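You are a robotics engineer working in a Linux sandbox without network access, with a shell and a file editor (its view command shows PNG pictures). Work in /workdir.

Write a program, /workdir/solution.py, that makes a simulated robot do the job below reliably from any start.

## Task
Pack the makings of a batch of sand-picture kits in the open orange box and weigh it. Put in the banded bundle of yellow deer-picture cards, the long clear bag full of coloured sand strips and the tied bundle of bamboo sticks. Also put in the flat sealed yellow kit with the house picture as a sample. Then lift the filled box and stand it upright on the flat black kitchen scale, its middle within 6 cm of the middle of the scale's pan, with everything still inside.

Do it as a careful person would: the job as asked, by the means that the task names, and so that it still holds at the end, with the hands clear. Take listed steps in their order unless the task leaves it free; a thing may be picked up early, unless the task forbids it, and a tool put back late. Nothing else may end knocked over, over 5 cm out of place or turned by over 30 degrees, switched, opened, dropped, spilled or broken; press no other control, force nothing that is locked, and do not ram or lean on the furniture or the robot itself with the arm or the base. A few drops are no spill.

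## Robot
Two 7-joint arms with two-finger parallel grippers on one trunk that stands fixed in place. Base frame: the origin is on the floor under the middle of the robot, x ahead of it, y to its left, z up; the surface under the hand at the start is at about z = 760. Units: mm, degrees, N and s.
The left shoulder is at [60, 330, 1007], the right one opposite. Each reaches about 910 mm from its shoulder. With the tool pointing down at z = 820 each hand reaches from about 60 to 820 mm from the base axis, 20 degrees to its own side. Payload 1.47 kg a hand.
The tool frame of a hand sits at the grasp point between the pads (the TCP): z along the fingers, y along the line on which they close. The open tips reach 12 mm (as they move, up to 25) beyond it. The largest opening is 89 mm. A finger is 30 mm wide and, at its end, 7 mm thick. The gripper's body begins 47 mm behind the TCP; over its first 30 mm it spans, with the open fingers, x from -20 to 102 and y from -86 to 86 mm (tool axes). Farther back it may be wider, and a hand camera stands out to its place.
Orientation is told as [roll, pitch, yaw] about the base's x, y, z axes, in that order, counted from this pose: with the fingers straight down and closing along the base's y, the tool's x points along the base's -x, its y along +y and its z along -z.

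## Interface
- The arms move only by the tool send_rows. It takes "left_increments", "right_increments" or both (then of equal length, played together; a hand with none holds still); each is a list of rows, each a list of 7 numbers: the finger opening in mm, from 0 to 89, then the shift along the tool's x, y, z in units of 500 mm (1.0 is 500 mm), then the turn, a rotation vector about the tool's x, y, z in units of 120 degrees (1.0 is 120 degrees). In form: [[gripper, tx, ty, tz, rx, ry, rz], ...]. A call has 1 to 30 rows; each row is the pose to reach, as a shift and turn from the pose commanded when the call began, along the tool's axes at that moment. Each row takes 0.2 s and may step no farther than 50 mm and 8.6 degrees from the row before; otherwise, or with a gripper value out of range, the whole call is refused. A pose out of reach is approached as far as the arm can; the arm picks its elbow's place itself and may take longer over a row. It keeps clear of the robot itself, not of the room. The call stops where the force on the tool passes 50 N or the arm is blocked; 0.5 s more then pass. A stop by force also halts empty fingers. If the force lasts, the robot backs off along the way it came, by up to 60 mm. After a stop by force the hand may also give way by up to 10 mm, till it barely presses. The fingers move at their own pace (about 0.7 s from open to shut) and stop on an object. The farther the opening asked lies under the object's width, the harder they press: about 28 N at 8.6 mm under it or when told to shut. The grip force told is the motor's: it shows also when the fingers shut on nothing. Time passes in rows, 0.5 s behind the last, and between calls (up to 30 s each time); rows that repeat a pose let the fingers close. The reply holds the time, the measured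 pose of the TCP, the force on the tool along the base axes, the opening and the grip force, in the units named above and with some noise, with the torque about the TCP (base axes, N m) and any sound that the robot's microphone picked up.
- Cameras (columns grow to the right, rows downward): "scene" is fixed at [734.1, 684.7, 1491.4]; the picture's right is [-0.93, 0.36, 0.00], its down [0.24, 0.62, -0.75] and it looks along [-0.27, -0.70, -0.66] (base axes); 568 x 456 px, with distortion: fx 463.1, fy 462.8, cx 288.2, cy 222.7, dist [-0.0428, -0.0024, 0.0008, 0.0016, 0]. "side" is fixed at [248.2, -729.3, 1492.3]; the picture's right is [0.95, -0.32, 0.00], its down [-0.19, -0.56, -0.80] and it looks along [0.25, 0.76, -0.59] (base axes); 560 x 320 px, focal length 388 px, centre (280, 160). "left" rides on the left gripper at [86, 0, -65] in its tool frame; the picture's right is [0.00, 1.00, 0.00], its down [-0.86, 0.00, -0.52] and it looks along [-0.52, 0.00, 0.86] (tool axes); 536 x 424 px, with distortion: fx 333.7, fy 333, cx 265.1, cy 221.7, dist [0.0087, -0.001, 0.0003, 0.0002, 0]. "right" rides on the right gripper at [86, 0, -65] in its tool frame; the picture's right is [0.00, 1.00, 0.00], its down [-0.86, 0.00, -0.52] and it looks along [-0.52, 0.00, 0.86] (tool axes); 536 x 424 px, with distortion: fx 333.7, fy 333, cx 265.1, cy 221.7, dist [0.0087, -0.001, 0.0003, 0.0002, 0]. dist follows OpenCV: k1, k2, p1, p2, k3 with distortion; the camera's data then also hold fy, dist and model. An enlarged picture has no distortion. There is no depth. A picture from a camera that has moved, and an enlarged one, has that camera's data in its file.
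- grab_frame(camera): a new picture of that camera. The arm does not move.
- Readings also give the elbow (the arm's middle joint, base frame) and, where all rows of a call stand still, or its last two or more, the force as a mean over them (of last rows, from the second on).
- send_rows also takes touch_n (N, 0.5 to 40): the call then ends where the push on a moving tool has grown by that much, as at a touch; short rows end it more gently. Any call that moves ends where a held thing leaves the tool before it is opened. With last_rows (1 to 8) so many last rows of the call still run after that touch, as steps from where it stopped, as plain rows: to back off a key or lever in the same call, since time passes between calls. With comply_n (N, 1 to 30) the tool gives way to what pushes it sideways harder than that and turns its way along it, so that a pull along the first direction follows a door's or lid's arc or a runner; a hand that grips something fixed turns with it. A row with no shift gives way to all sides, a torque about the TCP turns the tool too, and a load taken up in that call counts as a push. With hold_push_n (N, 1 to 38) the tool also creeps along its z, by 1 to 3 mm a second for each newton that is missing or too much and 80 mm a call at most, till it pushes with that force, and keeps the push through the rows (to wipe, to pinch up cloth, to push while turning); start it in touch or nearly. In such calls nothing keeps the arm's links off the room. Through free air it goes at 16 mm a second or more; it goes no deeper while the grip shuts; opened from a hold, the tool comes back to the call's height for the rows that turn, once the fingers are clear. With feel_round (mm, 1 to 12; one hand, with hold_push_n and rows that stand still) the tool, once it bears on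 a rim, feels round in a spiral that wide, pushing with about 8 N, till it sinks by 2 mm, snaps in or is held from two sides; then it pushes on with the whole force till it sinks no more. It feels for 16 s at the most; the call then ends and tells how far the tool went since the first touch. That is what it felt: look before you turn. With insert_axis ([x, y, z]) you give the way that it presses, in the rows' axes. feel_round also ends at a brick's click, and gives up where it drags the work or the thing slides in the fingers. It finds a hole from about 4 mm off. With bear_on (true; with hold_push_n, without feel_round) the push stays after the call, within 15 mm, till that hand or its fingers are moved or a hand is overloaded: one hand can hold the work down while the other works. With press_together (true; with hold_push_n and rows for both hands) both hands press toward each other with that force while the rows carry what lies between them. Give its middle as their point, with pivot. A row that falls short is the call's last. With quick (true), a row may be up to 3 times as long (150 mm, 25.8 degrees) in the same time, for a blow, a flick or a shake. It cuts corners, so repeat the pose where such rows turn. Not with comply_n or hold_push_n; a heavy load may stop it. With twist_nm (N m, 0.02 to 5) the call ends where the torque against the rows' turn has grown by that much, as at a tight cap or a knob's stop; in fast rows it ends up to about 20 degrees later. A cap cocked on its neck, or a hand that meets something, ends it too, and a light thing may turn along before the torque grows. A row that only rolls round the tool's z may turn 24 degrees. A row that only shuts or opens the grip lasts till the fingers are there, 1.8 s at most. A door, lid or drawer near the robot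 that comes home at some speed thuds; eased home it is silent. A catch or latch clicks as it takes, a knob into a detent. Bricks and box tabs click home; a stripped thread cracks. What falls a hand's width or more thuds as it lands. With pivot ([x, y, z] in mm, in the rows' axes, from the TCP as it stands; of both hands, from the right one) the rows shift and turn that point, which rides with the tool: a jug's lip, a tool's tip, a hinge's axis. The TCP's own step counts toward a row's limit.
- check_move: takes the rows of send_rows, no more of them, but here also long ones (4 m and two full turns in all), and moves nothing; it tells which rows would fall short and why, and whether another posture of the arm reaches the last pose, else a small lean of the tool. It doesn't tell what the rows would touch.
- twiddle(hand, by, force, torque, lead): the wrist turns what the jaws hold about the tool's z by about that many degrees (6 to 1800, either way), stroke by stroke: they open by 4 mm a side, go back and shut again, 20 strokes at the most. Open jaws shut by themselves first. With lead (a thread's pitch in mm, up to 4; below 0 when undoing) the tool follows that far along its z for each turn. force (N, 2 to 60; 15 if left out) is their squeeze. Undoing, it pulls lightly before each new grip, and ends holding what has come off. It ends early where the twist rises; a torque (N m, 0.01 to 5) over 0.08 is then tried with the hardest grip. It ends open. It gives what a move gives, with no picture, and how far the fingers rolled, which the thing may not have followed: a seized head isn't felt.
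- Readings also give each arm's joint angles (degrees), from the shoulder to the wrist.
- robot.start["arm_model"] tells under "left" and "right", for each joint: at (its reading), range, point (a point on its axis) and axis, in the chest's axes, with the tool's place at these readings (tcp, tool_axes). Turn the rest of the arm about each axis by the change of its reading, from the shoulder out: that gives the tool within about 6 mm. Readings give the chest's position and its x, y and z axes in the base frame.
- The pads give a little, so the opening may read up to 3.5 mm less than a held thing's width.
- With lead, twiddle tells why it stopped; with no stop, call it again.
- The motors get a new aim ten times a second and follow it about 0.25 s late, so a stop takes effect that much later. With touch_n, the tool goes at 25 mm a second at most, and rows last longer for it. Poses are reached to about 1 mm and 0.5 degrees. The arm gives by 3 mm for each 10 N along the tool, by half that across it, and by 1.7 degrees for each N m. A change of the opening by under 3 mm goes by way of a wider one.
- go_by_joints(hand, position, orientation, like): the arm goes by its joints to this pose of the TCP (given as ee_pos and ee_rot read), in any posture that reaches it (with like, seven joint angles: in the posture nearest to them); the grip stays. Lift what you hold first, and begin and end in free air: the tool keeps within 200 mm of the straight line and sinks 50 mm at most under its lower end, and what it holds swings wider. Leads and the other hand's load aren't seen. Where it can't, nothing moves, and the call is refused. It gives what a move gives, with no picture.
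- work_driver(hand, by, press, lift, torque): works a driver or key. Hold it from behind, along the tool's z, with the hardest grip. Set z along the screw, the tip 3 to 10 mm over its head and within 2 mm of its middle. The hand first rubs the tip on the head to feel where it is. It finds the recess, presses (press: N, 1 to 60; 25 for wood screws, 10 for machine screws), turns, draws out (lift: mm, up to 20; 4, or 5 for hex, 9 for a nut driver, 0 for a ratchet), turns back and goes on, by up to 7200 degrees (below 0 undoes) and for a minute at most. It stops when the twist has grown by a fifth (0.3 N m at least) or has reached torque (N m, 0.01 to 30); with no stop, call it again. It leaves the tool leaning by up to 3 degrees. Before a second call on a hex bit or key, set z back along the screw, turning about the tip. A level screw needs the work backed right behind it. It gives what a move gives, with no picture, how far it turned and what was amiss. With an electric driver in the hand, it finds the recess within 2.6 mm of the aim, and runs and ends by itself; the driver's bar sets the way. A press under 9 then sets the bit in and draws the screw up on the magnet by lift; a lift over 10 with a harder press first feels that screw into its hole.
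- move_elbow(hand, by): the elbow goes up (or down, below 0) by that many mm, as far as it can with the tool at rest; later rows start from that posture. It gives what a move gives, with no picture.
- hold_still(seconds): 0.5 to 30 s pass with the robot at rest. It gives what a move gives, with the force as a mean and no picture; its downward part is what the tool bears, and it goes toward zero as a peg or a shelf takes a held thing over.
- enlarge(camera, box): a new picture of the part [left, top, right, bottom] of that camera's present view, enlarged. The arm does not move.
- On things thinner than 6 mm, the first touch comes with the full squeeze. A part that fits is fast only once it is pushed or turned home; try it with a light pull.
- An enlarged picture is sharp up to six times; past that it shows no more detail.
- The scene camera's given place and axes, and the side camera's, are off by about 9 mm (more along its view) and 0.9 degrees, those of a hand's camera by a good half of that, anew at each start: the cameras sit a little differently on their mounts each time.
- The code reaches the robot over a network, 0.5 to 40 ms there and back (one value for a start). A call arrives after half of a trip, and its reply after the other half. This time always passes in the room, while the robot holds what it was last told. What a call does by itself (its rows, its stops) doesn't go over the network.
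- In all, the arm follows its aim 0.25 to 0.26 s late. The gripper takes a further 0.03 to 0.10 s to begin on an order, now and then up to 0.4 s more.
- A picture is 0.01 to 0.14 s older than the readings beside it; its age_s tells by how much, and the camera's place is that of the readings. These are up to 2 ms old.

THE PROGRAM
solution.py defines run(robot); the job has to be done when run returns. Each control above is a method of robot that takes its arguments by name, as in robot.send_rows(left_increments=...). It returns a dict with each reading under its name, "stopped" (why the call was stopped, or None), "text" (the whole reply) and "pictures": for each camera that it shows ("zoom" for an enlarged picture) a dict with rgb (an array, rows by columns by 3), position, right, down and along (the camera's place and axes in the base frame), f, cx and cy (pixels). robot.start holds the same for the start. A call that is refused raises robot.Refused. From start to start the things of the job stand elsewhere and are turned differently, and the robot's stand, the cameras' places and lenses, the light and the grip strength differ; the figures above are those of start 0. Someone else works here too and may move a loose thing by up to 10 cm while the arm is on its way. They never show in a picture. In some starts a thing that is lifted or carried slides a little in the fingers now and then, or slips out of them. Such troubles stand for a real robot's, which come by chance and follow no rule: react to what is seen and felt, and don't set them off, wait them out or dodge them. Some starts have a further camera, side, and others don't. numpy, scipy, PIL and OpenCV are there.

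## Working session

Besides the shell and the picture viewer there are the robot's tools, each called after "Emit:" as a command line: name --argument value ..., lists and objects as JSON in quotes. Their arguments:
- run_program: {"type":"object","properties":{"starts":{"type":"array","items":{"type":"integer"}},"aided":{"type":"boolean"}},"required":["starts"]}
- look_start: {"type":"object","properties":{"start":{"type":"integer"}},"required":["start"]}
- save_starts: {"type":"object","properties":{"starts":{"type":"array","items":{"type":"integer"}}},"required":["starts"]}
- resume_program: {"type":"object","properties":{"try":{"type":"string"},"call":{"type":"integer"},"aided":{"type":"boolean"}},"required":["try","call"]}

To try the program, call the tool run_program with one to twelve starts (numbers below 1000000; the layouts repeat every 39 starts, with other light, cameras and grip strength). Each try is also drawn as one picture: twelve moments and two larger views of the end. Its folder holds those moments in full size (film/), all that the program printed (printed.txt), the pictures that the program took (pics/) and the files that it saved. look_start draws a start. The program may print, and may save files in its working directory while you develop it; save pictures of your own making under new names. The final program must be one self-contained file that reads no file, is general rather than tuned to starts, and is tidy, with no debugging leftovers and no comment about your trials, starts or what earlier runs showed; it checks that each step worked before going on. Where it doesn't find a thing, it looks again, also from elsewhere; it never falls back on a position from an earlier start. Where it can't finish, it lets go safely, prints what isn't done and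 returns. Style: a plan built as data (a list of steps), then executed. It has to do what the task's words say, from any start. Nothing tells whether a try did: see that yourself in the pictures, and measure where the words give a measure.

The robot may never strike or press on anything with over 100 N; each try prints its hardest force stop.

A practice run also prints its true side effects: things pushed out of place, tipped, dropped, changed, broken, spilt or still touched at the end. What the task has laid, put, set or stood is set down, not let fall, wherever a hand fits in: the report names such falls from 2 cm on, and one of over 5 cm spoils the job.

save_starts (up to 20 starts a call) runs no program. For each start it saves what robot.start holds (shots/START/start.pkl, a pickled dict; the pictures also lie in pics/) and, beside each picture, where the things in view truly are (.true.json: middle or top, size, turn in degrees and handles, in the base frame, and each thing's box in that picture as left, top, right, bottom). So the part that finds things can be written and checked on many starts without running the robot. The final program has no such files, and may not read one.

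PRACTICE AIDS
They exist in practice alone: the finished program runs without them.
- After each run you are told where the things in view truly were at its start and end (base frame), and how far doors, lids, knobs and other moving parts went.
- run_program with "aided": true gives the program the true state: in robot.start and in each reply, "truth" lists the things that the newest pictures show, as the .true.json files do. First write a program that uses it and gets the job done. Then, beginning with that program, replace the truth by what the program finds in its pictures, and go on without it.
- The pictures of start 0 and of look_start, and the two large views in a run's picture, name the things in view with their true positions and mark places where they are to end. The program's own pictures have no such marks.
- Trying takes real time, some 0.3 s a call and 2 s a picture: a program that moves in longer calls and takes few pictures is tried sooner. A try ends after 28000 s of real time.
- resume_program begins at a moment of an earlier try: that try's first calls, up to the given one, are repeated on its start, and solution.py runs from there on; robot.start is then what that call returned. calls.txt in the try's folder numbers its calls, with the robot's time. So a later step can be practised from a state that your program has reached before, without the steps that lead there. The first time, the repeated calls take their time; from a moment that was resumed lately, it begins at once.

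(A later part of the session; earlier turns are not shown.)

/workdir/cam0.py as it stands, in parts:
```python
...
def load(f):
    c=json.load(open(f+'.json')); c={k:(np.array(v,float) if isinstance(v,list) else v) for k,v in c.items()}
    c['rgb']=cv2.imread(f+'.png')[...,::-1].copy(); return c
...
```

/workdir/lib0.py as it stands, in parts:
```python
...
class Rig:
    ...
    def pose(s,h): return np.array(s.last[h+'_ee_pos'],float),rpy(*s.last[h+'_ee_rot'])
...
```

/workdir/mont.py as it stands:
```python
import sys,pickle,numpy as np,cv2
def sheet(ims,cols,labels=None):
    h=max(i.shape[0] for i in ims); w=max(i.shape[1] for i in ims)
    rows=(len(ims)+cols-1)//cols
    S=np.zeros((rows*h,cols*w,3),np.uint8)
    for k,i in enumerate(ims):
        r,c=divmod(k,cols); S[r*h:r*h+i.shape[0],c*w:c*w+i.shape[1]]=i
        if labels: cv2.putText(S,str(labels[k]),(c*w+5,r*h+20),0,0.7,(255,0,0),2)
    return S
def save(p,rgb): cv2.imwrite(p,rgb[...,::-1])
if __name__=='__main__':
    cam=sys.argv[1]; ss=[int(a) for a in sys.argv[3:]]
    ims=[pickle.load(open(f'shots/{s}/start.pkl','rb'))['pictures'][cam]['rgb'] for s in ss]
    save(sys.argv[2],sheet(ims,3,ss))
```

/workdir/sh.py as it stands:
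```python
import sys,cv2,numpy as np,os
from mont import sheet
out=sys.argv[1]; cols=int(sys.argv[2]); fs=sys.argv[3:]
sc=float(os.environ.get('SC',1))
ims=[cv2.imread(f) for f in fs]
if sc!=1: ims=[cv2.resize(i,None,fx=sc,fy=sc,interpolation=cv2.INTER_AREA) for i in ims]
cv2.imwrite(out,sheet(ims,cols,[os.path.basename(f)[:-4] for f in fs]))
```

Emit:
run_program --starts '[9]' --aided true

```text
start 9: the program ran to its end; ended at 122 s after 51 calls; force stops 0; side effects: none; picture: runs/007_start9/film.png
truly, at the start (base frame, mm): card bundle middle [384.0, -275.0, 770.0], turned -174.0 degrees; orange delivery box middle [690.0, -10.0, 815.0], turned -90.0 degrees; bag of sand strips middle [525.0, 77.0, 772.0], turned -3.0 degrees; stick bundle middle [635.0, 258.0, 792.0], turned 63.0 degrees; stiff sealed kit middle [344.0, 141.0, 764.0], turned 108.0 degrees; kitchen scale pan top [668.0, -290.0, 778.0], turned -90.0 degrees
truly, at the end (base frame, mm): card bundle middle [385.0, -276.0, 770.0], turned -174.0 degrees; orange delivery box middle [680.0, -289.0, 833.0], turned -90.0 degrees; bag of sand strips middle [526.0, 85.0, 772.0], turned -2.0 degrees; stick bundle middle [635.0, 258.0, 792.0], turned 63.0 degrees; stiff sealed kit middle [344.0, 141.0, 764.0], turned 108.0 degrees; kitchen scale pan top [668.0, -290.0, 778.0], turned -90.0 degrees; kitchen scale tare button middle [564.0, -345.0, 779.0], slid to -0.0 (shut 0.0, open 2.0); kitchen scale middle [650.0, -290.0, 769.0], turned -90.0 degrees; olive towel middle [745.0, -551.0, 781.0], its own corners [[737.0, -551.0, 763.0], [706.0, -646.0, 763.0], [824.0, -621.0, 780.0], [694.0, -417.0, 763.0]], 33% lying open; top stock drawer middle [540.0, -170.0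, 614.0], slid to 0.0 (shut 0.0, open 475.0); stiff sealed kit middle [917.0, -226.0, 768.0], turned 0.0 degrees; charging lead middle [917.0, -327.0, 765.0]; cream tub middle [925.0, -204.0, 796.0], turned -90.0 degrees; power bank middle [834.0, -521.0, 768.0], turned -90.0 degrees; marker pen middle [605.0, -650.0, 769.0], turned -78.0 degrees
truly, parts that move: kitchen scale tare button slides from 0 (shut) to 2 (open) mm: -0 at the start, -0 to -0 on the way, -0 at the end; top stock drawer slides from 0 (shut) to 475 (open) mm: 0 at the start, 0 to 0 on the way, 0 at the end; second stock drawer slides from 0 (shut) to 475 (open) mm: 0 at the start, 0 to 0 on the way, 0 at the end
1 right [704.1, -10.0, 824.4] [-0.1, 20.1, 179.8] F[0.3, 0.4, 0.5] T[-0.03, 0.0, -0.02] w60.2 f0.0 stop=stopped in row 4 (right hand): the force on the tool changed by as muc
    bag of sand strips [526.0, 85.0, 772.0] -2.0 0 [760.0, 784.0]
t74.9 right [703.8, -10.8, 824.5] [-0.1, 20.1, 179.8] F[0.3, 0.6, 0.6] T[0.01, 0.03, 0.01] w86.0 f0.1 stop=
    bag of sand strips [526.0, 85.0, 772.0] -2.0 0 [760.0, 784.0]
t76.6 right [703.0, -9.0, 933.0] [0.3, 19.9, -179.5] F[0.7, 0.7, -0.5] T[0.01, 0.02, -0.01] w86.0 f0.1 stop=
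    bag of sand strips [526.0, 85.0, 772.0] -2.0 0 [760.0, 784.0]
    orange delivery box [748.0, -12.0, 815.0] -91.0 0 [760.0, 870.0]
t79.9 right [660.0, -11.8, 962.1] [0.2, 0.0, -90.2] F[-0.3, -1.1, 0.6] T[0.01, 0.0, 0.02] w40.0 f0.1 stop=
   weigh [0.8, -0.2, -0.4] [0.01, -0.02, -0.01] 40.0 0.2
t89.3 right [656.9, -11.8, 853.9] [-0.3, 0.1, -89.8] F[0.0, -0.4, 1.2] T[-0.01, -0.01, -0.02] w40.0 f0.2 stop=
t91.5 right [658.2, -11.0, 857.8] [1.3, 0.2, -90.1] F[-0.8, -0.9, 3.8] T[0.0, -0.68, -0.08] w9.8 f27.6 stop=
    orange delivery box [747.0, -11.0, 816.0] -90.0 1 [760.0, 873.0]
t92.8 right [657.2, -11.4, 874.1] [-1.3, -0.2, -89.7] F[0.2, -0.5, -1.4] T[0.04, 0.08, -0.03] w11.0 f26.2 stop=
    orange delivery box [741.0, -11.0, 825.0] -90.0 6 [759.0, 891.0]
   weigh [1.1, 0.1, -1.8] [0.07, 0.03, 0.0] 11.0 26.7
t99.7 right [658.2, -10.6, 917.6] [0.0, 0.2, -90.3] F[-0.2, 0.1, -1.0] T[0.0, 0.19, 0.02] w11.0 f26.8 stop=
    orange delivery box [743.0, -10.0, 870.0] -90.0 5 [807.0, 934.0]
   weigh [-0.1, 0.0, -1.7] [0.03, 0.13, 0.0] 11.0 26.6
    orange delivery box [743.0, -10.0, 870.0] -90.0 5 [807.0, 933.0]
t108.8 right [588.9, -290.7, 918.7] [0.2, 0.0, -89.7] F[0.1, -0.5, -1.8] T[-0.02, 0.09, -0.03] w11.0 f26.9 stop=
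    orange delivery box [674.0, -290.0, 872.0] -90.0 5 [808.0, 935.0]
t114.8 right [590.8, -289.5, 873.5] [2.5, 0.2, -90.0] F[-0.3, -0.6, 1.7] T[-0.01, -0.3, -0.03] w9.7 f27.0 stop=stopped in row 28 (right hand): the force on the tool changed by as mu
    orange delivery box [680.0, -289.0, 833.0] -90.0 0 [778.0, 888.0]
   weigh [0.3, 0.0, 0.2] [-0.03, -0.3, -0.02] 9.7 27.2
t121.0 right [590.4, -289.3, 873.3] [2.1, 0.4, -90.0] F[-1.1, 0.3, 1.2] T[0.04, -0.03, -0.03] w34.8 f0.1 stop=
    orange delivery box [680.0, -289.0, 833.0] -90.0 0 [778.0, 888.0]
t122.2 right [587.7, -290.0, 977.6] [-0.2, -0.3, -90.1] F[0.0, -0.7, -0.6] T[0.06, 0.0, 0.04] w34.8 f0.0 stop=
    orange delivery box [680.0, -289.0, 833.0] -90.0 0 [778.0, 888.0]
```

```bash
cd /workdir; R=$(ls -d runs/* | tail -1); cut -c1-160 $R/printed.txt; python3 sh.py v/a.png 4 $(ls $R/pics/*.png | tail -n +5)
```

```text
t2.3 left [350.3, 349.6, 1099.8] [0.0, 0.0, 0.0] F[0.4, -0.1, -0.5] T[0.0, 0.0, 0.0] w88.9 f0.0 stop=
t5.4 right [382.8, -274.9, 949.0] [-0.1, -0.1, -90.1] F[0.0, -0.1, -0.3] T[-0.02, 0.0, -0.03] w88.8 f0.2 stop=
t8.5 right [384.8, -274.9, 951.1] [-0.1, 0.0, 179.9] F[-0.2, 0.3, -0.6] T[-0.01, 0.01, -0.01] w88.8 f0.1 stop=
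t12.1 right [384.7, -275.0, 833.7] [0.0, 19.9, 96.3] F[0.3, 0.0, 0.1] T[0.0, 0.0, -0.02] w88.8 f0.1 stop=
   weigh [0.4, -0.6, 0.5] [0.01, -0.01, -0.01] 88.8 0.1
t19.4 right [383.6, -274.9, 796.6] [0.0, 19.9, 95.8] F[0.1, 1.6, 0.4] T[0.03, 0.05, -0.02] w88.8 f0.1 stop=stopped in row 11 (right hand): the force on the tool
t21.3 right [387.2, -272.2, 804.1] [-0.2, 19.6, 95.8] F[-2.0, -0.2, 18.6] T[0.17, 0.3, 0.02] w62.5 f5.4 stop=
    card bundle [388.0, -274.0, 770.0] -174.0 0 [760.0, 780.0]
t22.3 right [382.8, -275.9, 821.2] [0.0, 19.8, 95.8] F[-1.8, -0.7, -0.2] T[-0.04, -0.06, -0.05] w60.0 f0.0 stop=stopped in row 3 (right hand): the held thing le
   weigh [-0.1, 0.4, -0.6] [0.02, 0.01, 0.0] 60.0 0.1
    card bundle [385.0, -276.0, 770.0] -174.0 0 [760.0, 780.0]
t29.9 right [705.4, -10.0, 933.7] [-0.1, 19.9, 179.9] F[-0.2, 0.5, 0.4] T[-0.01, 0.04, 0.03] w60.0 f0.1 stop=
    card bundle [385.0, -276.0, 770.0] -174.0 0 [760.0, 780.0]
t35.9 right [703.4, -10.1, 803.5] [0.0, 19.9, 179.9] F[-0.4, 0.4, 0.0] T[0.0, -0.06, -0.01] w60.0 f0.1 stop=
    card bundle [385.0, -276.0, 770.0] -174.0 0 [760.0, 780.0]
t38.3 right [703.1, -10.5, 788.8] [0.0, 19.8, 179.9] F[0.7, 0.3, 0.8] T[-0.01, 0.08, -0.01] w60.4 f0.1 stop=stopped in row 9 (right hand): the force on the tool
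    card bundle [385.0, -276.0, 770.0] -174.0 0 [760.0, 780.0]
t40.0 right [703.4, -9.7, 788.6] [0.2, 20.2, -180.0] F[0.2, -1.1, -0.4] T[0.02, 0.01, -0.03] w85.9 f0.1 stop=
    card bundle [385.0, -276.0, 770.0] -174.0 0 [760.0, 780.0]
t42.1 right [704.7, -9.8, 933.5] [-0.2, 19.9, 180.0] F[0.1, -0.1, 0.0] T[-0.01, 0.0, 0.04] w85.9 f0.0 stop=
    card bundle [385.0, -276.0, 770.0] -174.0 0 [760.0, 780.0]
    orange delivery box [700.0, 7.0, 815.0] -91.0 0 [760.0, 870.0]
t45.6 right [524.0, 76.2, 950.0] [0.1, -0.2, -89.7] F[-0.5, 0.3, 0.1] T[-0.01, -0.01, 0.0] w88.7 f0.0 stop=
t48.8 right [525.8, 77.3, 950.4] [-0.1, -0.2, 179.7] F[0.6, 0.5, -0.1] T[-0.03, 0.01, 0.05] w88.7 f0.0 stop=
t50.3 right [523.0, 77.0, 833.0] [0.1, 20.0, 177.2] F[-0.4, 0.2, -0.2] T[-0.03, 0.02, -0.02] w88.7 f0.1 stop=
   weigh [0.0, 0.3, 0.6] [0.01, -0.02, 0.03] 88.7 0.1
t57.4 right [525.9, 76.3, 800.4] [0.0, 19.9, 177.2] F[0.5, 0.4, 0.3] T[0.01, 0.0, -0.03] w88.7 f0.2 stop=stopped in row 10 (right hand): the force on the tool c
t59.4 right [527.4, 78.9, 808.7] [-0.2, 20.3, 177.2] F[1.0, -0.2, 11.0] T[-0.1, 0.05, -0.02] w60.5 f2.2 stop=
    bag of sand strips [529.0, 88.0, 772.0] -2.0 0 [760.0, 784.0]
t60.4 right [526.9, 78.9, 839.7] [-0.5, 20.4, 177.2] F[0.1, 1.3, 2.1] T[-0.05, 0.05, -0.03] w60.2 f0.1 stop=stopped in row 3 (right hand): the held thing left t
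   weigh [-0.2, 0.5, 0.0] [-0.02, -0.02, -0.05] 60.2 0.0
    bag of sand strips [526.0, 85.0, 772.0] -2.0 0 [760.0, 784.0]
t66.6 right [704.0, -10.2, 933.4] [-0.2, 20.1, 179.9] F[0.6, 0.7, 0.5] T[-0.01, 0.03, -0.03] w60.2 f0.0 stop=
    bag of sand strips [526.0, 85.0, 772.0] -2.0 0 [760.0, 784.0]
t71.8 right [704.2, -10.4, 826.0] [-0.1, 20.1, 179.8] F[1.0, -0.5, -1.3] T[0.0, -0.03, 0.0] w60.2 f0.0 stop=stopped in row 22 (right hand): the force on the too
    bag of sand strips [526.0, 85.0, 772.0] -2.0 0 [760.0, 784.0]
t73.1 right [704.1, -10.0, 824.4] [-0.1, 20.1, 179.8] F[0.3, 0.4, 0.5] T[-0.03, 0.0, -0.02] w60.2 f0.0 stop=stopped in row 4 (right hand): the force on the tool
    bag of sand strips [526.0, 85.0, 772.0] -2.0 0 [760.0, 784.0]
t74.9 right [703.8, -10.8, 824.5] [-0.1, 20.1, 179.8] F[0.3, 0.6, 0.6] T[0.01, 0.03, 0.01] w86.0 f0.1 stop=
    bag of sand strips [526.0, 85.0, 772.0] -2.0 0 [760.0, 784.0]
t76.6 right [703.0, -9.0, 933.0] [0.3, 19.9, -179.5] F[0.7, 0.7, -0.5] T[0.01, 0.02, -0.01] w86.0 f0.1 stop=
    bag of sand strips [526.0, 85.0, 772.0] -2.0 0 [760.0, 784.0]
    orange delivery box [748.0, -12.0, 815.0] -91.0 0 [760.0, 870.0]
t79.9 right [660.0, -11.8, 962.1] [0.2, 0.0, -90.2] F[-0.3, -1.1, 0.6] T[0.01, 0.0, 0.02] w40.0 f0.1 stop=
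   weigh [0.8, -0.2, -0.4] [0.01, -0.02, -0.01] 40.0 0.2
t89.3 right [656.9, -11.8, 853.9] [-0.3, 0.1, -89.8] F[0.0, -0.4, 1.2] T[-0.01, -0.01, -0.02] w40.0 f0.2 stop=
t91.5 right [658.2, -11.0, 857.8] [1.3, 0.2, -90.1] F[-0.8, -0.9, 3.8] T[0.0, -0.68, -0.08] w9.8 f27.6 stop=
    orange delivery box [747.0, -11.0, 816.0] -90.0 1 [760.0, 873.0]
t92.8 right [657.2, -11.4, 874.1] [-1.3, -0.2, -89.7] F[0.2, -0.5, -1.4] T[0.04, 0.08, -0.03] w11.0 f26.2 stop=
    orange delivery box [741.0, -11.0, 825.0] -90.0 6 [759.0, 891.0]
   weigh [1.1, 0.1, -1.8] [0.07, 0.03, 0.0] 11.0 26.7
t99.7 right [658.2, -10.6, 917.6] [0.0, 0.2, -90.3] F[-0.2, 0.1, -1.0] T[0.0, 0.19, 0.02] w11.0 f26.8 stop=
    orange delivery box [743.0, -10.0, 870.0] -90.0 5 [807.0, 934.0]
   weigh [-0.1, 0.0, -1.7] [0.03, 0.13, 0.0] 11.0 26.6
    orange delivery box [743.0, -10.0, 870.0] -90.0 5 [807.0, 933.0]
t108.8 right [588.9, -290.7, 918.7] [0.2, 0.0, -89.7] F[0.1, -0.5, -1.8] T[-0.02, 0.09, -0.03] w11.0 f26.9 stop=
    orange delivery box [674.0, -290.0, 872.0] -90.0 5 [808.0, 935.0]
t114.8 right [590.8, -289.5, 873.5] [2.5, 0.2, -90.0] F[-0.3, -0.6, 1.7] T[-0.01, -0.3, -0.03] w9.7 f27.0 stop=stopped in row 28 (right hand): the force on the 
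    orange delivery box [680.0, -289.0, 833.0] -90.0 0 [778.0, 888.0]
   weigh [0.3, 0.0, 0.2] [-0.03, -0.3, -0.02] 9.7 27.2
t121.0 right [590.4, -289.3, 873.3] [2.1, 0.4, -90.0] F[-1.1, 0.3, 1.2] T[0.04, -0.03, -0.03] w34.8 f0.1 stop=
    orange delivery box [680.0, -289.0, 833.0] -90.0 0 [778.0, 888.0]
t122.2 right [587.7, -290.0, 977.6] [-0.2, -0.3, -90.1] F[0.0, -0.7, -0.6] T[0.06, 0.0, 0.04] w34.8 f0.0 stop=
    orange delivery box [680.0, -289.0, 833.0] -90.0 0 [778.0, 888.0]
```

```bash
mkdir -p /workdir/src; cd /workdir; cat > src/a_geometry.py <<'E'
"""Pack the makings of a batch of sand-picture kits in the orange box and stand it on the scale.

Lengths are in mm and angles in degrees, in the base frame. A pose is a 4 x 4 matrix. A thing's
frame sits at its middle, with x along its length and z up when it lies the usual way.
"""
from dataclasses import dataclass

import cv2
import numpy as np
from scipy.optimize import least_squares
from scipy.spatial.transform import Rotation

PLAN = [
    ("survey", None, "find the things"),
    ("pack", "cards", "put the bundle of deer cards in the box"),
    ("pack", "bag", "put the bag of sand strips in the box"),
    ("pack", "sticks", "put the bundle of bamboo sticks in the box"),
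    ("pack", "kit", "put the sealed house kit in the box"),
    ("weigh", "box", "stand the filled box on the scale"),
]

# ---------------------------------------------------------------- the robot and the things

TABLE = 760.0
HANDS = ("left", "right")
SIDE = {"left": 1.0, "right": -1.0}
SHOULDER = {"left": np.array([60.0, 330.0, 1007.0]), "right": np.array([60.0, -330.0, 1007.0])}
UPPER_ARM, FOREARM, FOREARM_BEND = 297.7, 351.2, 12.75
WRIST_OFFSET, WRIST_TO_TCP = 76.0, 247.0
WIDEST = 89.0

SIZE = {
    "cards": np.array([118.0, 77.0, 20.0]),
    "bag": np.array([158.0, 77.0, 24.0]),
    "sticks": np.array([31.0, 31.0, 64.0]),
    "kit": np.array([136.0, 92.0, 7.0]),
    "box": np.array([250.0, 190.0, 110.0]),
    "scale": np.array([220.0, 170.0, 18.0]),
}
BOX_INSIDE = np.array([114.0, 84.0])     # half the clear length and width
BOX_FLOOR = 3.0
BOX_LIP = 10.0                           # thickness of the rim
KIT_SLAB = 3.0                           # the kit is a thin slab with a raised strip of sand pods,
KIT_STRIP = np.array([-40.0, -6.5])      # which is the only part of it that the jaws can span
KIT_STRIP_SIZE = np.array([28.0, 57.0])
KIT_STRIP_TURN = 2.0
PAN_OFFSET = 18.0                        # from the scale's middle to its pan's, away from the display


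class Trouble(Exception):
    """An attempt did not work out; the step may look again and retry."""


# ---------------------------------------------------------------- geometry

def shift(x=0.0, y=0.0, z=0.0):
    x, y, z = np.broadcast_arrays(x, y, z)
    out = np.tile(np.eye(4), x.shape + (1, 1))
    out[..., :3, 3] = np.stack([x, y, z], -1)
    return out


def turn(axis, degrees):
    angle = np.radians(degrees)
    i, j = {"x": (1, 2), "y": (2, 0), "z": (0, 1)}[axis]
    out = np.tile(np.eye(4), np.shape(angle) + (1, 1))
    out[..., i, i] = out[..., j, j] = np.cos(angle)
    out[..., j, i] = np.sin(angle)
    out[..., i, j] = -np.sin(angle)
    return out


def spin(rotvec):
    out = np.eye(4)
    out[:3, :3] = Rotation.from_rotvec(rotvec, degrees=True).as_matrix()
    return out


DOWN = turn("y", 180.0)


def inv(pose):
    return np.linalg.inv(pose)


def apply(pose, points):
    return points @ np.swapaxes(pose[..., :3, :3], -1, -2) + pose[..., None, :3, 3]


def unit(vector):
    return vector / (np.linalg.norm(vector, axis=-1, keepdims=True) + 1e-9)


def wrap(degrees, period=360.0):
    return (degrees + period / 2) % period - period / 2


def heading(pose):
    return np.degrees(np.arctan2(pose[..., 1, 0], pose[..., 0, 0]))


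def angle_between(a, b):
    return np.degrees(Rotation.from_matrix(a[:3, :3].T @ b[:3, :3]).magnitude())


def distance(a, b):
    return np.linalg.norm(a[:3, 3] - b[:3, 3])


def corners(size):
    return np.array([[x, y, z] for x in (-0.5, 0.5) for y in (-0.5, 0.5) for z in (-0.5, 0.5)]) * size


def polyline(points, spacing=14.0):
    points = np.array(points, float)
    parts = [np.linspace(a, b, int(np.ceil(np.linalg.norm(b - a) / spacing)), endpoint=False)
             for a, b in zip(points, points[1:])]
    return np.vstack(parts + [points[-1:]])


def outline(size):
    """Points round the bottom and the top of a block."""
    x, y, z = size / 2
    return np.vstack([polyline([(x, y, h), (-x, y, h), (-x, -y, h), (x, -y, h), (x, y, h)], 30)[:-1]
                      for h in (-z, z)])


def tip_reach(opening):
    """How far the fingertips stand beyond the TCP; they swing on a 55 mm link."""
    return np.sqrt(55.0 ** 2 - (opening / 2 - 9.0) ** 2) - 29.9


def hand_parts(opening):
    """The hand as convex parts in the tool frame, each given by lines of points on its edges."""
    y, tip = opening / 2, tip_reach(opening)
    link = (np.interp(opening, [0, 30, 77, 89], [56, 65, 82, 86]),
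            np.interp(opening, [0, 30, 77, 89], [-38, -46, -62, -68]))
    parts = []
    for s in (-1, 1):
        parts.append([[(16 * e, s * y, tip), (16 * e, s * (y + 7), tip), (12 * e, s * (y + 12), tip - 9),
                       (15 * e, s * (y + 12), tip - 38), (14 * e, s * (y + 17), tip - 46)] for e in (-1, 1)])
        parts.append([[(8 * e, s * (y + 17), tip - 46), (8 * e, s * link[0], link[1]), (8 * e, s * 52, -85)]
                      for e in (-1, 1)])
    parts.append([[(e * 21, s * 44, -47), (e * 33, s * 42, -115), (e * 37, s * 30, -150), (e * 30, s * 36, -200)]
                  for e in (-1, 1) for s in (-1, 1)]
                 + [[(e * 22, 0, -47), (e * 38, 0, -150), (e * 40, 0, -200)] for e in (-1, 1)]
                 + [[(0, s * 52, -47), (0, s * 52, -200)] for s in (-1, 1)])
    parts.append([[(74, s * 14, -77), (96, s * 14, -65), (109, s * 14, -86), (89, s * 14, -99)] for s in (-1, 1)]
                 + [[(74, 0, -82), (36, 0, -114)]])
    parts.append([[(-32, s * 17, -80), (-57, s * 17, -80), (-57, s * 17, -120)] for s in (-1, 1)])
    return [np.vstack([polyline(line) for line in part]) for part in parts]


def hand_points(opening):
    return np.vstack(hand_parts(opening))


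def block_gap(points, pose, size):
    """Signed distance from points to a block."""
    over = np.abs(apply(inv(pose), points)) - size / 2
    return np.linalg.norm(np.maximum(over, 0), axis=-1) + np.minimum(over.max(-1), 0)


def box_gaps(points, box):
    """Distance from points to the box's walls: taken as lying inside it, and as lying outside it."""
    local = apply(inv(box), points)
    above = local[..., 2] - SIZE["box"][2] / 2
    inside = (BOX_INSIDE - np.abs(local[..., :2])).min(-1)
    outside = (np.abs(local[..., :2]) - SIZE["box"][:2] / 2).max(-1)
    return np.maximum(inside, above), np.maximum(outside, above)


def arm_margins(hand, tool):
    """For tool poses: spare reach, the wrist's bend, and the roll of the last joint (elbow up)."""
    axis = tool[..., :3, 2]
    to_wrist = tool[..., :3, 3] - WRIST_TO_TCP * axis - SHOULDER[hand]
    across = unit(to_wrist - np.sum(to_wrist * axis, -1, keepdims=True) * axis)
    to_wrist = to_wrist - WRIST_OFFSET * across
    span = np.linalg.norm(to_wrist, axis=-1)
    dip = np.arccos(np.clip((FOREARM ** 2 + span ** 2 - UPPER_ARM ** 2) / (2 * FOREARM * span), -1, 1))
    slope = np.arcsin(to_wrist[..., 2] / span) - dip - np.radians(FOREARM_BEND)
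    level = unit(to_wrist * [1, 1, 0])
    forearm = level * np.cos(slope)[..., None] + np.sin(slope)[..., None] * [0, 0, 1]
    bend = np.degrees(np.arctan2(np.sum(forearm * across, -1), np.sum(forearm * axis, -1)))
    roll = np.degrees(np.arctan2(np.sum(forearm * tool[..., :3, 1], -1), np.sum(forearm * tool[..., :3, 0], -1)))
    return UPPER_ARM + FOREARM - span, bend, roll


def comfort(hand, tool):
    """How far tool poses lie inside what the arm does well, on a scale like a clearance in mm."""
    spare, bend, roll = arm_margins(hand, tool)
    return np.minimum(np.minimum(spare - 3, bend - 4), (160 - np.abs(roll)) / 2)


def search(score, ranges, count=4000, rounds=9):
    """The parameters within ranges that score best: sample widely, then breed the best samples."""
    random = np.random.default_rng(0)
    low, high = np.array(ranges, float).T
    samples = random.uniform(low, high, (count, len(low)))
    values = score(samples)
    for spread in np.geomspace(0.12, 0.01, rounds):
        best = np.argsort(-values)[:count // 50]
        young = np.repeat(samples[best], 12, 0)
        young = np.clip(young + random.normal(size=young.shape) * spread * (high - low), low, high)
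        samples, values = np.vstack([samples[best], young]), np.concatenate([values[best], score(young)])
    return samples[np.argmax(values)], values.max()
E
cat > dev.py <<'E'
"""helpers for offline work"""
import json,glob,pickle,sys,types,numpy as np
NAMES={'card bundle':'cards','bag of sand strips':'bag','stick bundle':'sticks','stiff sealed kit':'kit','orange delivery box':'box','kitchen scale pan':'pan'}
def source(parts=None):
    return '\n\n'.join(open(f).read() for f in sorted(glob.glob('/workdir/src/*.py')))
def module():
    m=types.ModuleType('sol'); sys.modules['sol']=m; exec(compile(source(),'sol','exec'),m.__dict__); return m
def truth_poses(S,things):
    out={}
    for t in things:
        n=NAMES.get(t['name'])
        if n is None or (n=='kit' and t['centre'][0]>880 and t['centre'][1]<-100 and t['centre'][2]>766): continue
        if n=='pan':
            out['scale']=S.shift(t['top'][0],t['top'][1],769)@S.turn('z',t['yaw']+90)@S.shift(-18)
        else:
            out[n]=S.shift(*t['centre'])@S.turn('z',t['yaw']+(90 if n=='bag' else 0))
    return out
def layout(S,s):
    th=[]
    for f in glob.glob(f'/workdir/shots/{s}/pics/*.true.json'): th+=json.load(open(f))['things']
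    return truth_poses(S,th)
E
```

```text
(no output)
```

```bash
cd /workdir; cat > src/b_planning.py <<'E'
# ---------------------------------------------------------------- planning grasps and places

@dataclass
class Thing:
    """A thing as it lies: a level pose at its middle, and its length, width and height that way."""
    name: str
    pose: np.ndarray
    size: np.ndarray

    @property
    def top(self):
        return self.pose[2, 3] + self.size[2] / 2

    @property
    def bottom(self):
        return self.pose[2, 3] - self.size[2] / 2

    @property
    def round(self):
        return self.size[0] == self.size[1]


@dataclass
class Grasp:
    hand: str
    tool: np.ndarray     # the tool's pose in the thing's frame
    width: float         # what the jaws close on
    opening: float       # how wide they open round it
    score: float = 0.0


AMPLE = 12.0             # a clearance beyond which more is worth little
CARRY = TABLE + SIZE["box"][2] + 25.0    # underside of a thing on its way over the rim


def grasp_family(thing, flip):
    """The ways to hold a thing from above: width, opening, parameter ranges and their tool poses."""
    if thing.name == "kit":
        width = KIT_STRIP_SIZE[1]
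        height = KIT_SLAB + tip_reach(width) - thing.size[2] / 2
        tool = shift(*KIT_STRIP, height) @ turn("z", KIT_STRIP_TURN + flip) @ DOWN
        return width, width + 14, [(0, 0)] * 3, lambda p: np.tile(tool, (len(p), 1, 1))
    width = thing.size[1]
    tips = max(3.0, thing.size[2] - 38.0)
    along = 0.0 if thing.round else thing.size[0] * 0.22
    swing = 90.0 if thing.round else 0.0

    def tools(p):
        pitch = np.radians(p[:, 1])
        height = tips + tip_reach(width - 3) * np.cos(pitch) + 16 * np.abs(np.sin(pitch)) - thing.size[2] / 2
        return (turn("z", flip + p[:, 0]) @ shift(p[:, 2] + 10 * np.sin(pitch), 0, height)
                @ turn("y", p[:, 1]) @ DOWN)

    return width, min(WIDEST, width + 24), [(-swing, swing), (-40, 40), (-along, along)], tools


def raised(tool, underside):
    """Tool poses lifted so far that a thing with its underside at this height clears the rim."""
    return shift(z=CARRY - underside) @ tool


def pick_margin(hand, tool, opening, thing, box, others):
    """Least clearance of the open hand at these tool poses, and of the arm to its limits."""
    points = apply(tool, hand_points(opening))
    within, beside = box_gaps(points, box.pose)
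    margin = (within if lies_in(thing, box) else beside).min(-1) + 2
    for other in others:
        margin = np.minimum(margin, block_gap(points, other.pose, other.size).min(-1) + 5)
    margin = np.minimum(margin, comfort(hand, tool))
    return np.minimum(margin, comfort(hand, raised(tool, thing.bottom)) + 8)


def lies_in(thing, box):
    return np.all(np.abs((inv(box.pose) @ thing.pose)[:2, 3]) < BOX_INSIDE)


def place_ranges(thing):
    lean = 0.0 if thing.size[2] > thing.size[1] else 12.0
    return [(-BOX_INSIDE[0], BOX_INSIDE[0]), (-BOX_INSIDE[1], BOX_INSIDE[1]), (-180, 180), (-lean, lean), (-lean, lean)]


def place_poses(p, thing, box, base):
    """Poses in the box with the thing's lowest corner on the base, or on the floor if there is none."""
    lean = turn("x", p[:, 3]) @ turn("y", p[:, 4])
    height = -apply(lean, corners(thing.size))[..., 2].min(-1)
    level = base.top if base else box.bottom + BOX_FLOOR
    return box.pose @ shift(p[:, 0], p[:, 1], level + height - box.pose[2, 3]) @ turn("z", p[:, 2]) @ lean


def place_score(hand, p, holds, opening, thing, box, contents, base):
    """Least clearance when laying the thing down this way, and a small reward for doing it neatly."""
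    poses = place_poses(p, thing, box, base)
    tool = poses @ holds
    hand_pts, body = apply(tool, hand_points(opening)), apply(poses, outline(thing.size))
    margin = box_gaps(np.concatenate([hand_pts, body], 1), box.pose)[0].min(-1)
    room = np.full(len(p), 30.0)
    for other in contents:
        if other is base:
            middle = apply(inv(other.pose), poses[:, None, :3, 3])[:, 0, :2]
            margin = np.minimum(margin, (other.size[:2] / 2 - np.abs(middle)).min(-1) - 8)
        elif base is None or other.top > base.top - 2:
            column = other.size * [1, 1, 10]
            room = np.minimum(room, block_gap(body, other.pose, column).min(-1))
            room = np.minimum(room, block_gap(apply(other.pose, outline(other.size)), poses, thing.size * [1, 1, 30]).min(-1))
            margin = np.minimum(margin, block_gap(hand_pts, other.pose, other.size).min(-1) + 2)
    level = base.top if base else box.bottom
    margin = np.minimum(np.minimum(margin, room + 2), comfort(hand, tool))
    margin = np.minimum(margin, comfort(hand, raised(tool, level)) + 8)
    central = 0.0 if thing.name == "sticks" else -0.03 * np.hypot(p[:, 0], p[:, 1])
    return margin, central + 0.05 * room - 0.35 * np.hypot(p[:, 3], p[:, 4])


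def worth(margin):
    return np.minimum(margin, AMPLE) + 0.1 * np.clip(margin - AMPLE, 0, 15)


def bases_for(thing, contents):
    """What a thing may be laid on: the floor, and for a flat thing also the flat things already in."""
    flat = [c for c in contents if c.size[1] > 60 and c.name != "kit"]
    return [None] + (flat if thing.size[2] < 35 else [])


def plan_grasps(thing, box, contents, others):
    """Grasps, best first, with which the thing can both be taken up and be laid in the box."""
    found = []
    for hand in HANDS:
        for flip in (0.0, 180.0):
            width, opening, ranges, tools = grasp_family(thing, flip)

            def pick(p):
                return pick_margin(hand, thing.pose @ tools(p), opening, thing, box, others)

            if search(pick, ranges, 300, 3)[1] < -10:
                continue
            for base in bases_for(thing, contents):
                def score(p):
                    margin, neat = place_score(hand, p[:, 3:], tools(p), opening, thing, box, contents, base)
                    return worth(np.minimum(margin, pick(p))) + neat - 0.04 * np.abs(p[:, 1]) - 0.04 * np.abs(p[:, 2])

                p, value = search(score, ranges + place_ranges(thing))
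                found.append(Grasp(hand, tools(p[None])[0], width, opening, value))
                found[-1].p = p
    return sorted(found, key=lambda grasp: -grasp.score)


def plan_place(thing, grasp, box, contents):
    """Where in the box to lay a held thing: its pose and the least clearance."""
    best = None
    for base in bases_for(thing, contents):
        def parts(p):
            return place_score(grasp.hand, p, grasp.tool, grasp.opening, thing, box, contents, base)

        def score(p):
            margin, neat = parts(p)
            return worth(margin) + neat

        p, value = search(score, place_ranges(thing))
        if best is None or value > best[0]:
            best = value, place_poses(p[None], thing, box, base)[0], parts(p[None])[0][0]
    return best[1:]
E
cat > t_plan.py <<'E'
import dev,sys,time,numpy as np
S=dev.module()
np.set_printoptions(precision=0,suppress=True,linewidth=200)
for s in ([int(a) for a in sys.argv[1:]] or range(39)):
    L=dev.layout(S,s); W={n:S.Thing(n,p,S.SIZE[n]) for n,p in L.items()}
    box=W['box']; contents=[]; line=f'{s:2d} box {box.pose[:2,3]} {S.heading(box.pose):.0f}'; t0=time.time()
    for n in ['cards','bag','sticks','kit']:
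        th=W.pop(n); others=[o for o in W.values() if o.name!='box']
        g=S.plan_grasps(th,box,contents,others)
        if not g: line+=f' | {n} NONE'; continue
        g=g[0]; pose,m=S.plan_place(th,g,box,contents)
        pm=S.pick_margin(g.hand,(th.pose@g.tool)[None],g.opening,th,box,others)[0]
        line+=f' | {n[:2]} {g.hand[0]} {pm:4.0f} {m:3.0f} p{g.p[1]:3.0f} s{g.p[2]:3.0f} l{np.degrees(np.arccos(min(1,pose[2,2]))):2.0f}'
        z=pose[2,3]; contents.append(S.Thing(n,S.shift(*pose[:3,3])@S.turn('z',S.heading(pose)),th.size))
    print(line,f'{time.time()-t0:.0f}s',flush=True)
E
export OMP_NUM_THREADS=1; python3 t_plan.py $(seq 0 19) > v/p1.txt & python3 t_plan.py $(seq 20 38) > v/p2.txt; wait; cat v/p1.txt v/p2.txt
```

```text
Still running in the background as job /tmp/bash_jobs.1000/9b36ffe6dbc5 (pid 1667).
```

```bash
cd /workdir; cat v/p1.txt v/p2.txt; top -bn1 | head -12
```

```text
 0 box [711.  66.] -8 | ca l   31  12 p 10 s -9 l 2 | ba l   14  11 p  2 s -7 l 5 | st l   31   6 p 37 s  0 l 0 | ki l   23  15 p  0 s  0 l 0 37s
 1 box [790.  40.] -90 | ca r   77   5 p-40 s 18 l 1 | ba l   11   9 p 23 s-21 l 8 | st l   11  -1 p 12 s  0 l 0 | ki l   29  13 p  0 s  0 l 8 28s
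 2 box [739. -39.] -74 | ca r   12  12 p  7 s -0 l 4 | ba l   18  12 p 12 s -5 l10 | st r   13   3 p-26 s  0 l 0 | ki r   22  14 p  0 s  0 l 0 42s
 3 box [740.  40.] -90 | ca r   12  13 p 23 s-22 l 0 | ba l   21  11 p  9 s-11 l 7 | st l    5   5 p 33 s  0 l 0 | ki l   26  13 p  0 s  0 l 2 35s
 4 box [690. -10.] -90 | ca r   13  12 p  7 s -1 l 4 | ba r   15  12 p 11 s 13 l 6 | st l   10  10 p 31 s  0 l 0 | ki l   22  15 p  0 s  0 l 0 35s
 5 box [755.  -5.] -89 | ca r   12  12 p 20 s-18 l 0 | bag NONE | st l   13  14 p 33 s  0 l 0 | ki l   26  12 p  0 s  0 l 7 21s
 6 box [740.  40.] -90 | ca l   15  12 p 13 s-22 l 4 | ba l   24  12 p 10 s-21 l 7 | st l    5   4 p-32 s  0 l 0 | ki l   16  13 p  0 s  0 l 4 37s
 7 box [695.  14.] -75 | ca r   13  12 p  9 s -2 l 2 | ba l   15  12 p  7 s 18 l 7 | st l   11   4 p 30 s  0 l 0 | ki l   26  15 p  0 s  0 l 0 32s
 8 box [741. -36.] 77 | ca r   17  12 p  7 s  1 l 4 | ba r   15  13 p 11 s-26 l 8 | st r    6   5 p 37 s  0 l 0 | ki r   41  14 p  0 s  0 l 3 39s
 9 box [690. -10.] -90 | ca l   36  13 p 20 s-23 l 0 | ba l   11  12 p 37 s 35 l12 | st l   48   6 p -3 s  0 l 0 | ki l   24  16 p  0 s  0 l 0 40s
10 box [693. 103.] -91 | ca l   12  13 p 17 s-11 l 0 | ba l   20  12 p  9 s-11 l11 | st l   39   7 p-10 s  0 l 0 | ki l   26  14 p  0 s  0 l 0 35s
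11 box [690. -10.] -90 | ca r   15  13 p 18 s-17 l 0 | ba r   21  13 p -6 s-23 l 9 | st l   12   7 p 18 s  0 l 0 | ki l   26  11 p  0 s  0 l 3 42s
12 box [653. 119.] 2 | ca l   30  13 p 19 s-19 l 0 | ba l   16  11 p 12 s -9 l 5 | st l    8   8 p 16 s  0 l 0 | ki l   25  13 p  0 s  0 l 0 39s
13 box [790.  40.] -90 | ca l   33  12 p 26 s-26 l 0 | ba l   17   9 p 24 s-21 l 8 | st l   24   5 p 38 s  0 l 0 | ki l   35  13 p  0 s  0 l13 39s
14 box [665.  35.] -28 | ca r   14  12 p 12 s -0 l 1 | ba l   11  11 p -5 s -4 l 6 | st l   38   7 p 15 s  0 l 0 | ki l   25  14 p  0 s  0 l 0 37s
15 box [752.  70.] 4 | ca r   12  13 p 14 s-11 l 9 | ba l   20  12 p  7 s -3 l 5 | st l   19   7 p 30 s  0 l 0 | ki l   23  15 p  0 s  0 l 0 32s
20 box [712. -20.] 171 | ca r   12  12 p  7 s -6 l 3 | ba r   15  12 p 13 s  5 l 7 | st l   35   4 p  5 s  0 l 0 | ki r   16  13 p  0 s  0 l 1 40s
21 box [723.  25.] 84 | ca r   12  12 p 11 s -7 l 2 | ba r   11  12 p 16 s-20 l 5 | st l   14   6 p 38 s  0 l 0 | ki l   27  11 p  0 s  0 l 4 31s
22 box [671.  96.] 161 | ca r   12  12 p 11 s  0 l 1 | ba l   13  11 p  8 s  6 l 7 | st r    5   4 p 38 s  0 l 0 | ki l   16  15 p  0 s  0 l 0 34s
23 box [738. 144.] -93 | ca l   30  12 p 13 s-14 l 0 | ba l   38  12 p-10 s -7 l 9 | st l   28   6 p 33 s  0 l 0 | ki l   28  16 p  0 s  0 l 0 30s
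24 box [757.  96.] -4 | ca l   26  13 p 18 s-13 l 0 | ba l   24  10 p  4 s -0 l 7 | st l   22   4 p 40 s  0 l 0 | ki l   33  15 p  0 s  0 l 0 31s
25 box [729.  56.] -175 | ca l   16  13 p 16 s-15 l 0 | ba l   11  11 p 11 s -0 l 6 | st l   11   5 p-29 s  0 l 0 | ki l   29  15 p  0 s  0 l 0 28s
26 box [656.  47.] -8 | ca r   14  13 p 14 s-13 l 0 | ba r   20  12 p 15 s  4 l 9 | st l   19   7 p 15 s  0 l 0 | ki l   15  16 p  0 s  0 l 1 32s
27 box [790.  40.] -90 | ca l   20  12 p 26 s-24 l 0 | ba l    9   9 p 27 s-14 l 6 | st l   14   6 p 40 s  0 l 0 | ki l   33  12 p  0 s  0 l12 30s
28 box [740.  40.] -90 | ca r   11  12 p 14 s -5 l 4 | ba l   22  12 p 14 s-16 l 3 | st l   28   7 p 34 s  0 l 0 | ki l   28  10 p  0 s  0 l 5 34s
29 box [727.  18.] 111 | ca l   19  13 p 19 s-19 l 0 | ba l   16  12 p 14 s-19 l 6 | st l   24   8 p 33 s  0 l 0 | ki l   25  12 p  0 s  0 l 7 37s
30 box [705. -42.] 99 | ca l   27  12 p 13 s -8 l 0 | ba r   25  12 p  8 s 14 l 9 | st l   20   7 p 26 s  0 l 0 | ki r   41  15 p  0 s  0 l 1 39s
31 box [683. 117.] -86 | ca r   12  12 p 17 s -8 l 0 | ba l   12  12 p 20 s 22 l 8 | st l   16   4 p 25 s  0 l 0 | ki l   26  16 p  0 s  0 l 0 32s
32 box [790. -10.] -90 | ca r   10  11 p 30 s-26 l 1 | ba r   21  11 p 27 s-15 l14 | st r    2   2 p 38 s  0 l 0 | ki l   33   9 p  0 s  0 l12 35s
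33 box [706.   0.] -90 | ca r   12  12 p 13 s -1 l 0 | ba l   12  11 p  9 s-14 l 6 | st l   23   3 p 31 s  0 l 0 | ki l   32  14 p  0 s  0 l 1 31s
34 box [685.   2.] 90 | ca l   34  12 p 10 s -0 l 2 | ba r   23  11 p 13 s -5 l 5 | st l   28   3 p 10 s  0 l 0 | ki l   29  16 p  0 s  0 l 0 41s
35 box [790.  40.] -90 | ca l   20  12 p 25 s-23 l 1 | ba l   26  12 p 28 s-34 l10 | st l   11   3 p 35 s  0 l 0 | ki l   35  13 p  0 s  0 l13 29s
36 box [695.  85.] -7 | ca r   12  13 p 16 s-20 l 0 | ba l   36  12 p -2 s-24 l 9 | st l   12   7 p 21 s  0 l 0 | ki l   19  13 p  0 s  0 l 0 31s
top - 18:53:35 up 42 min,  0 users,  load average: 2.02, 1.78, 0.99
Tasks: 84 total, 3 running, 81 sleep, 0 d-sleep, 0 stopped, 0 zombie
%Cpu(s): 97.6 us,  2.4 sy,  0.0 ni,  0.0 id,  0.0 wa,  0.0 hi,  0.0 si,  0.0 st 
MiB Mem :   3984.8 total,   3573.8 free,    474.3 used,    121.6 buff/cache     
MiB Swap:      0.0 total,      0.0 free,      0.0 used.   3510.5 avail Mem 

  PID USER      PR  NI    VIRT    RES    SHR S  %CPU  %MEM     TIME+ COMMAND
 1671 agent     20   0  449476 132620  50756 R 100.0   3.3   9:42.97 python3.13
 1674 agent     20   0  442852 125812  50708 R  99.2   3.1   9:42.42 python3.13
    1 root      10 -10   65016  12820  10044 S   0.0   0.3   0:06.78 process_a+
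    2 root      20   0       0      0      0 S   0.0   0.0   0:00.00 kthreadd
    3 root      20   0       0      0      0 S   0.0   0.0   0:00.00 pool_work+
```

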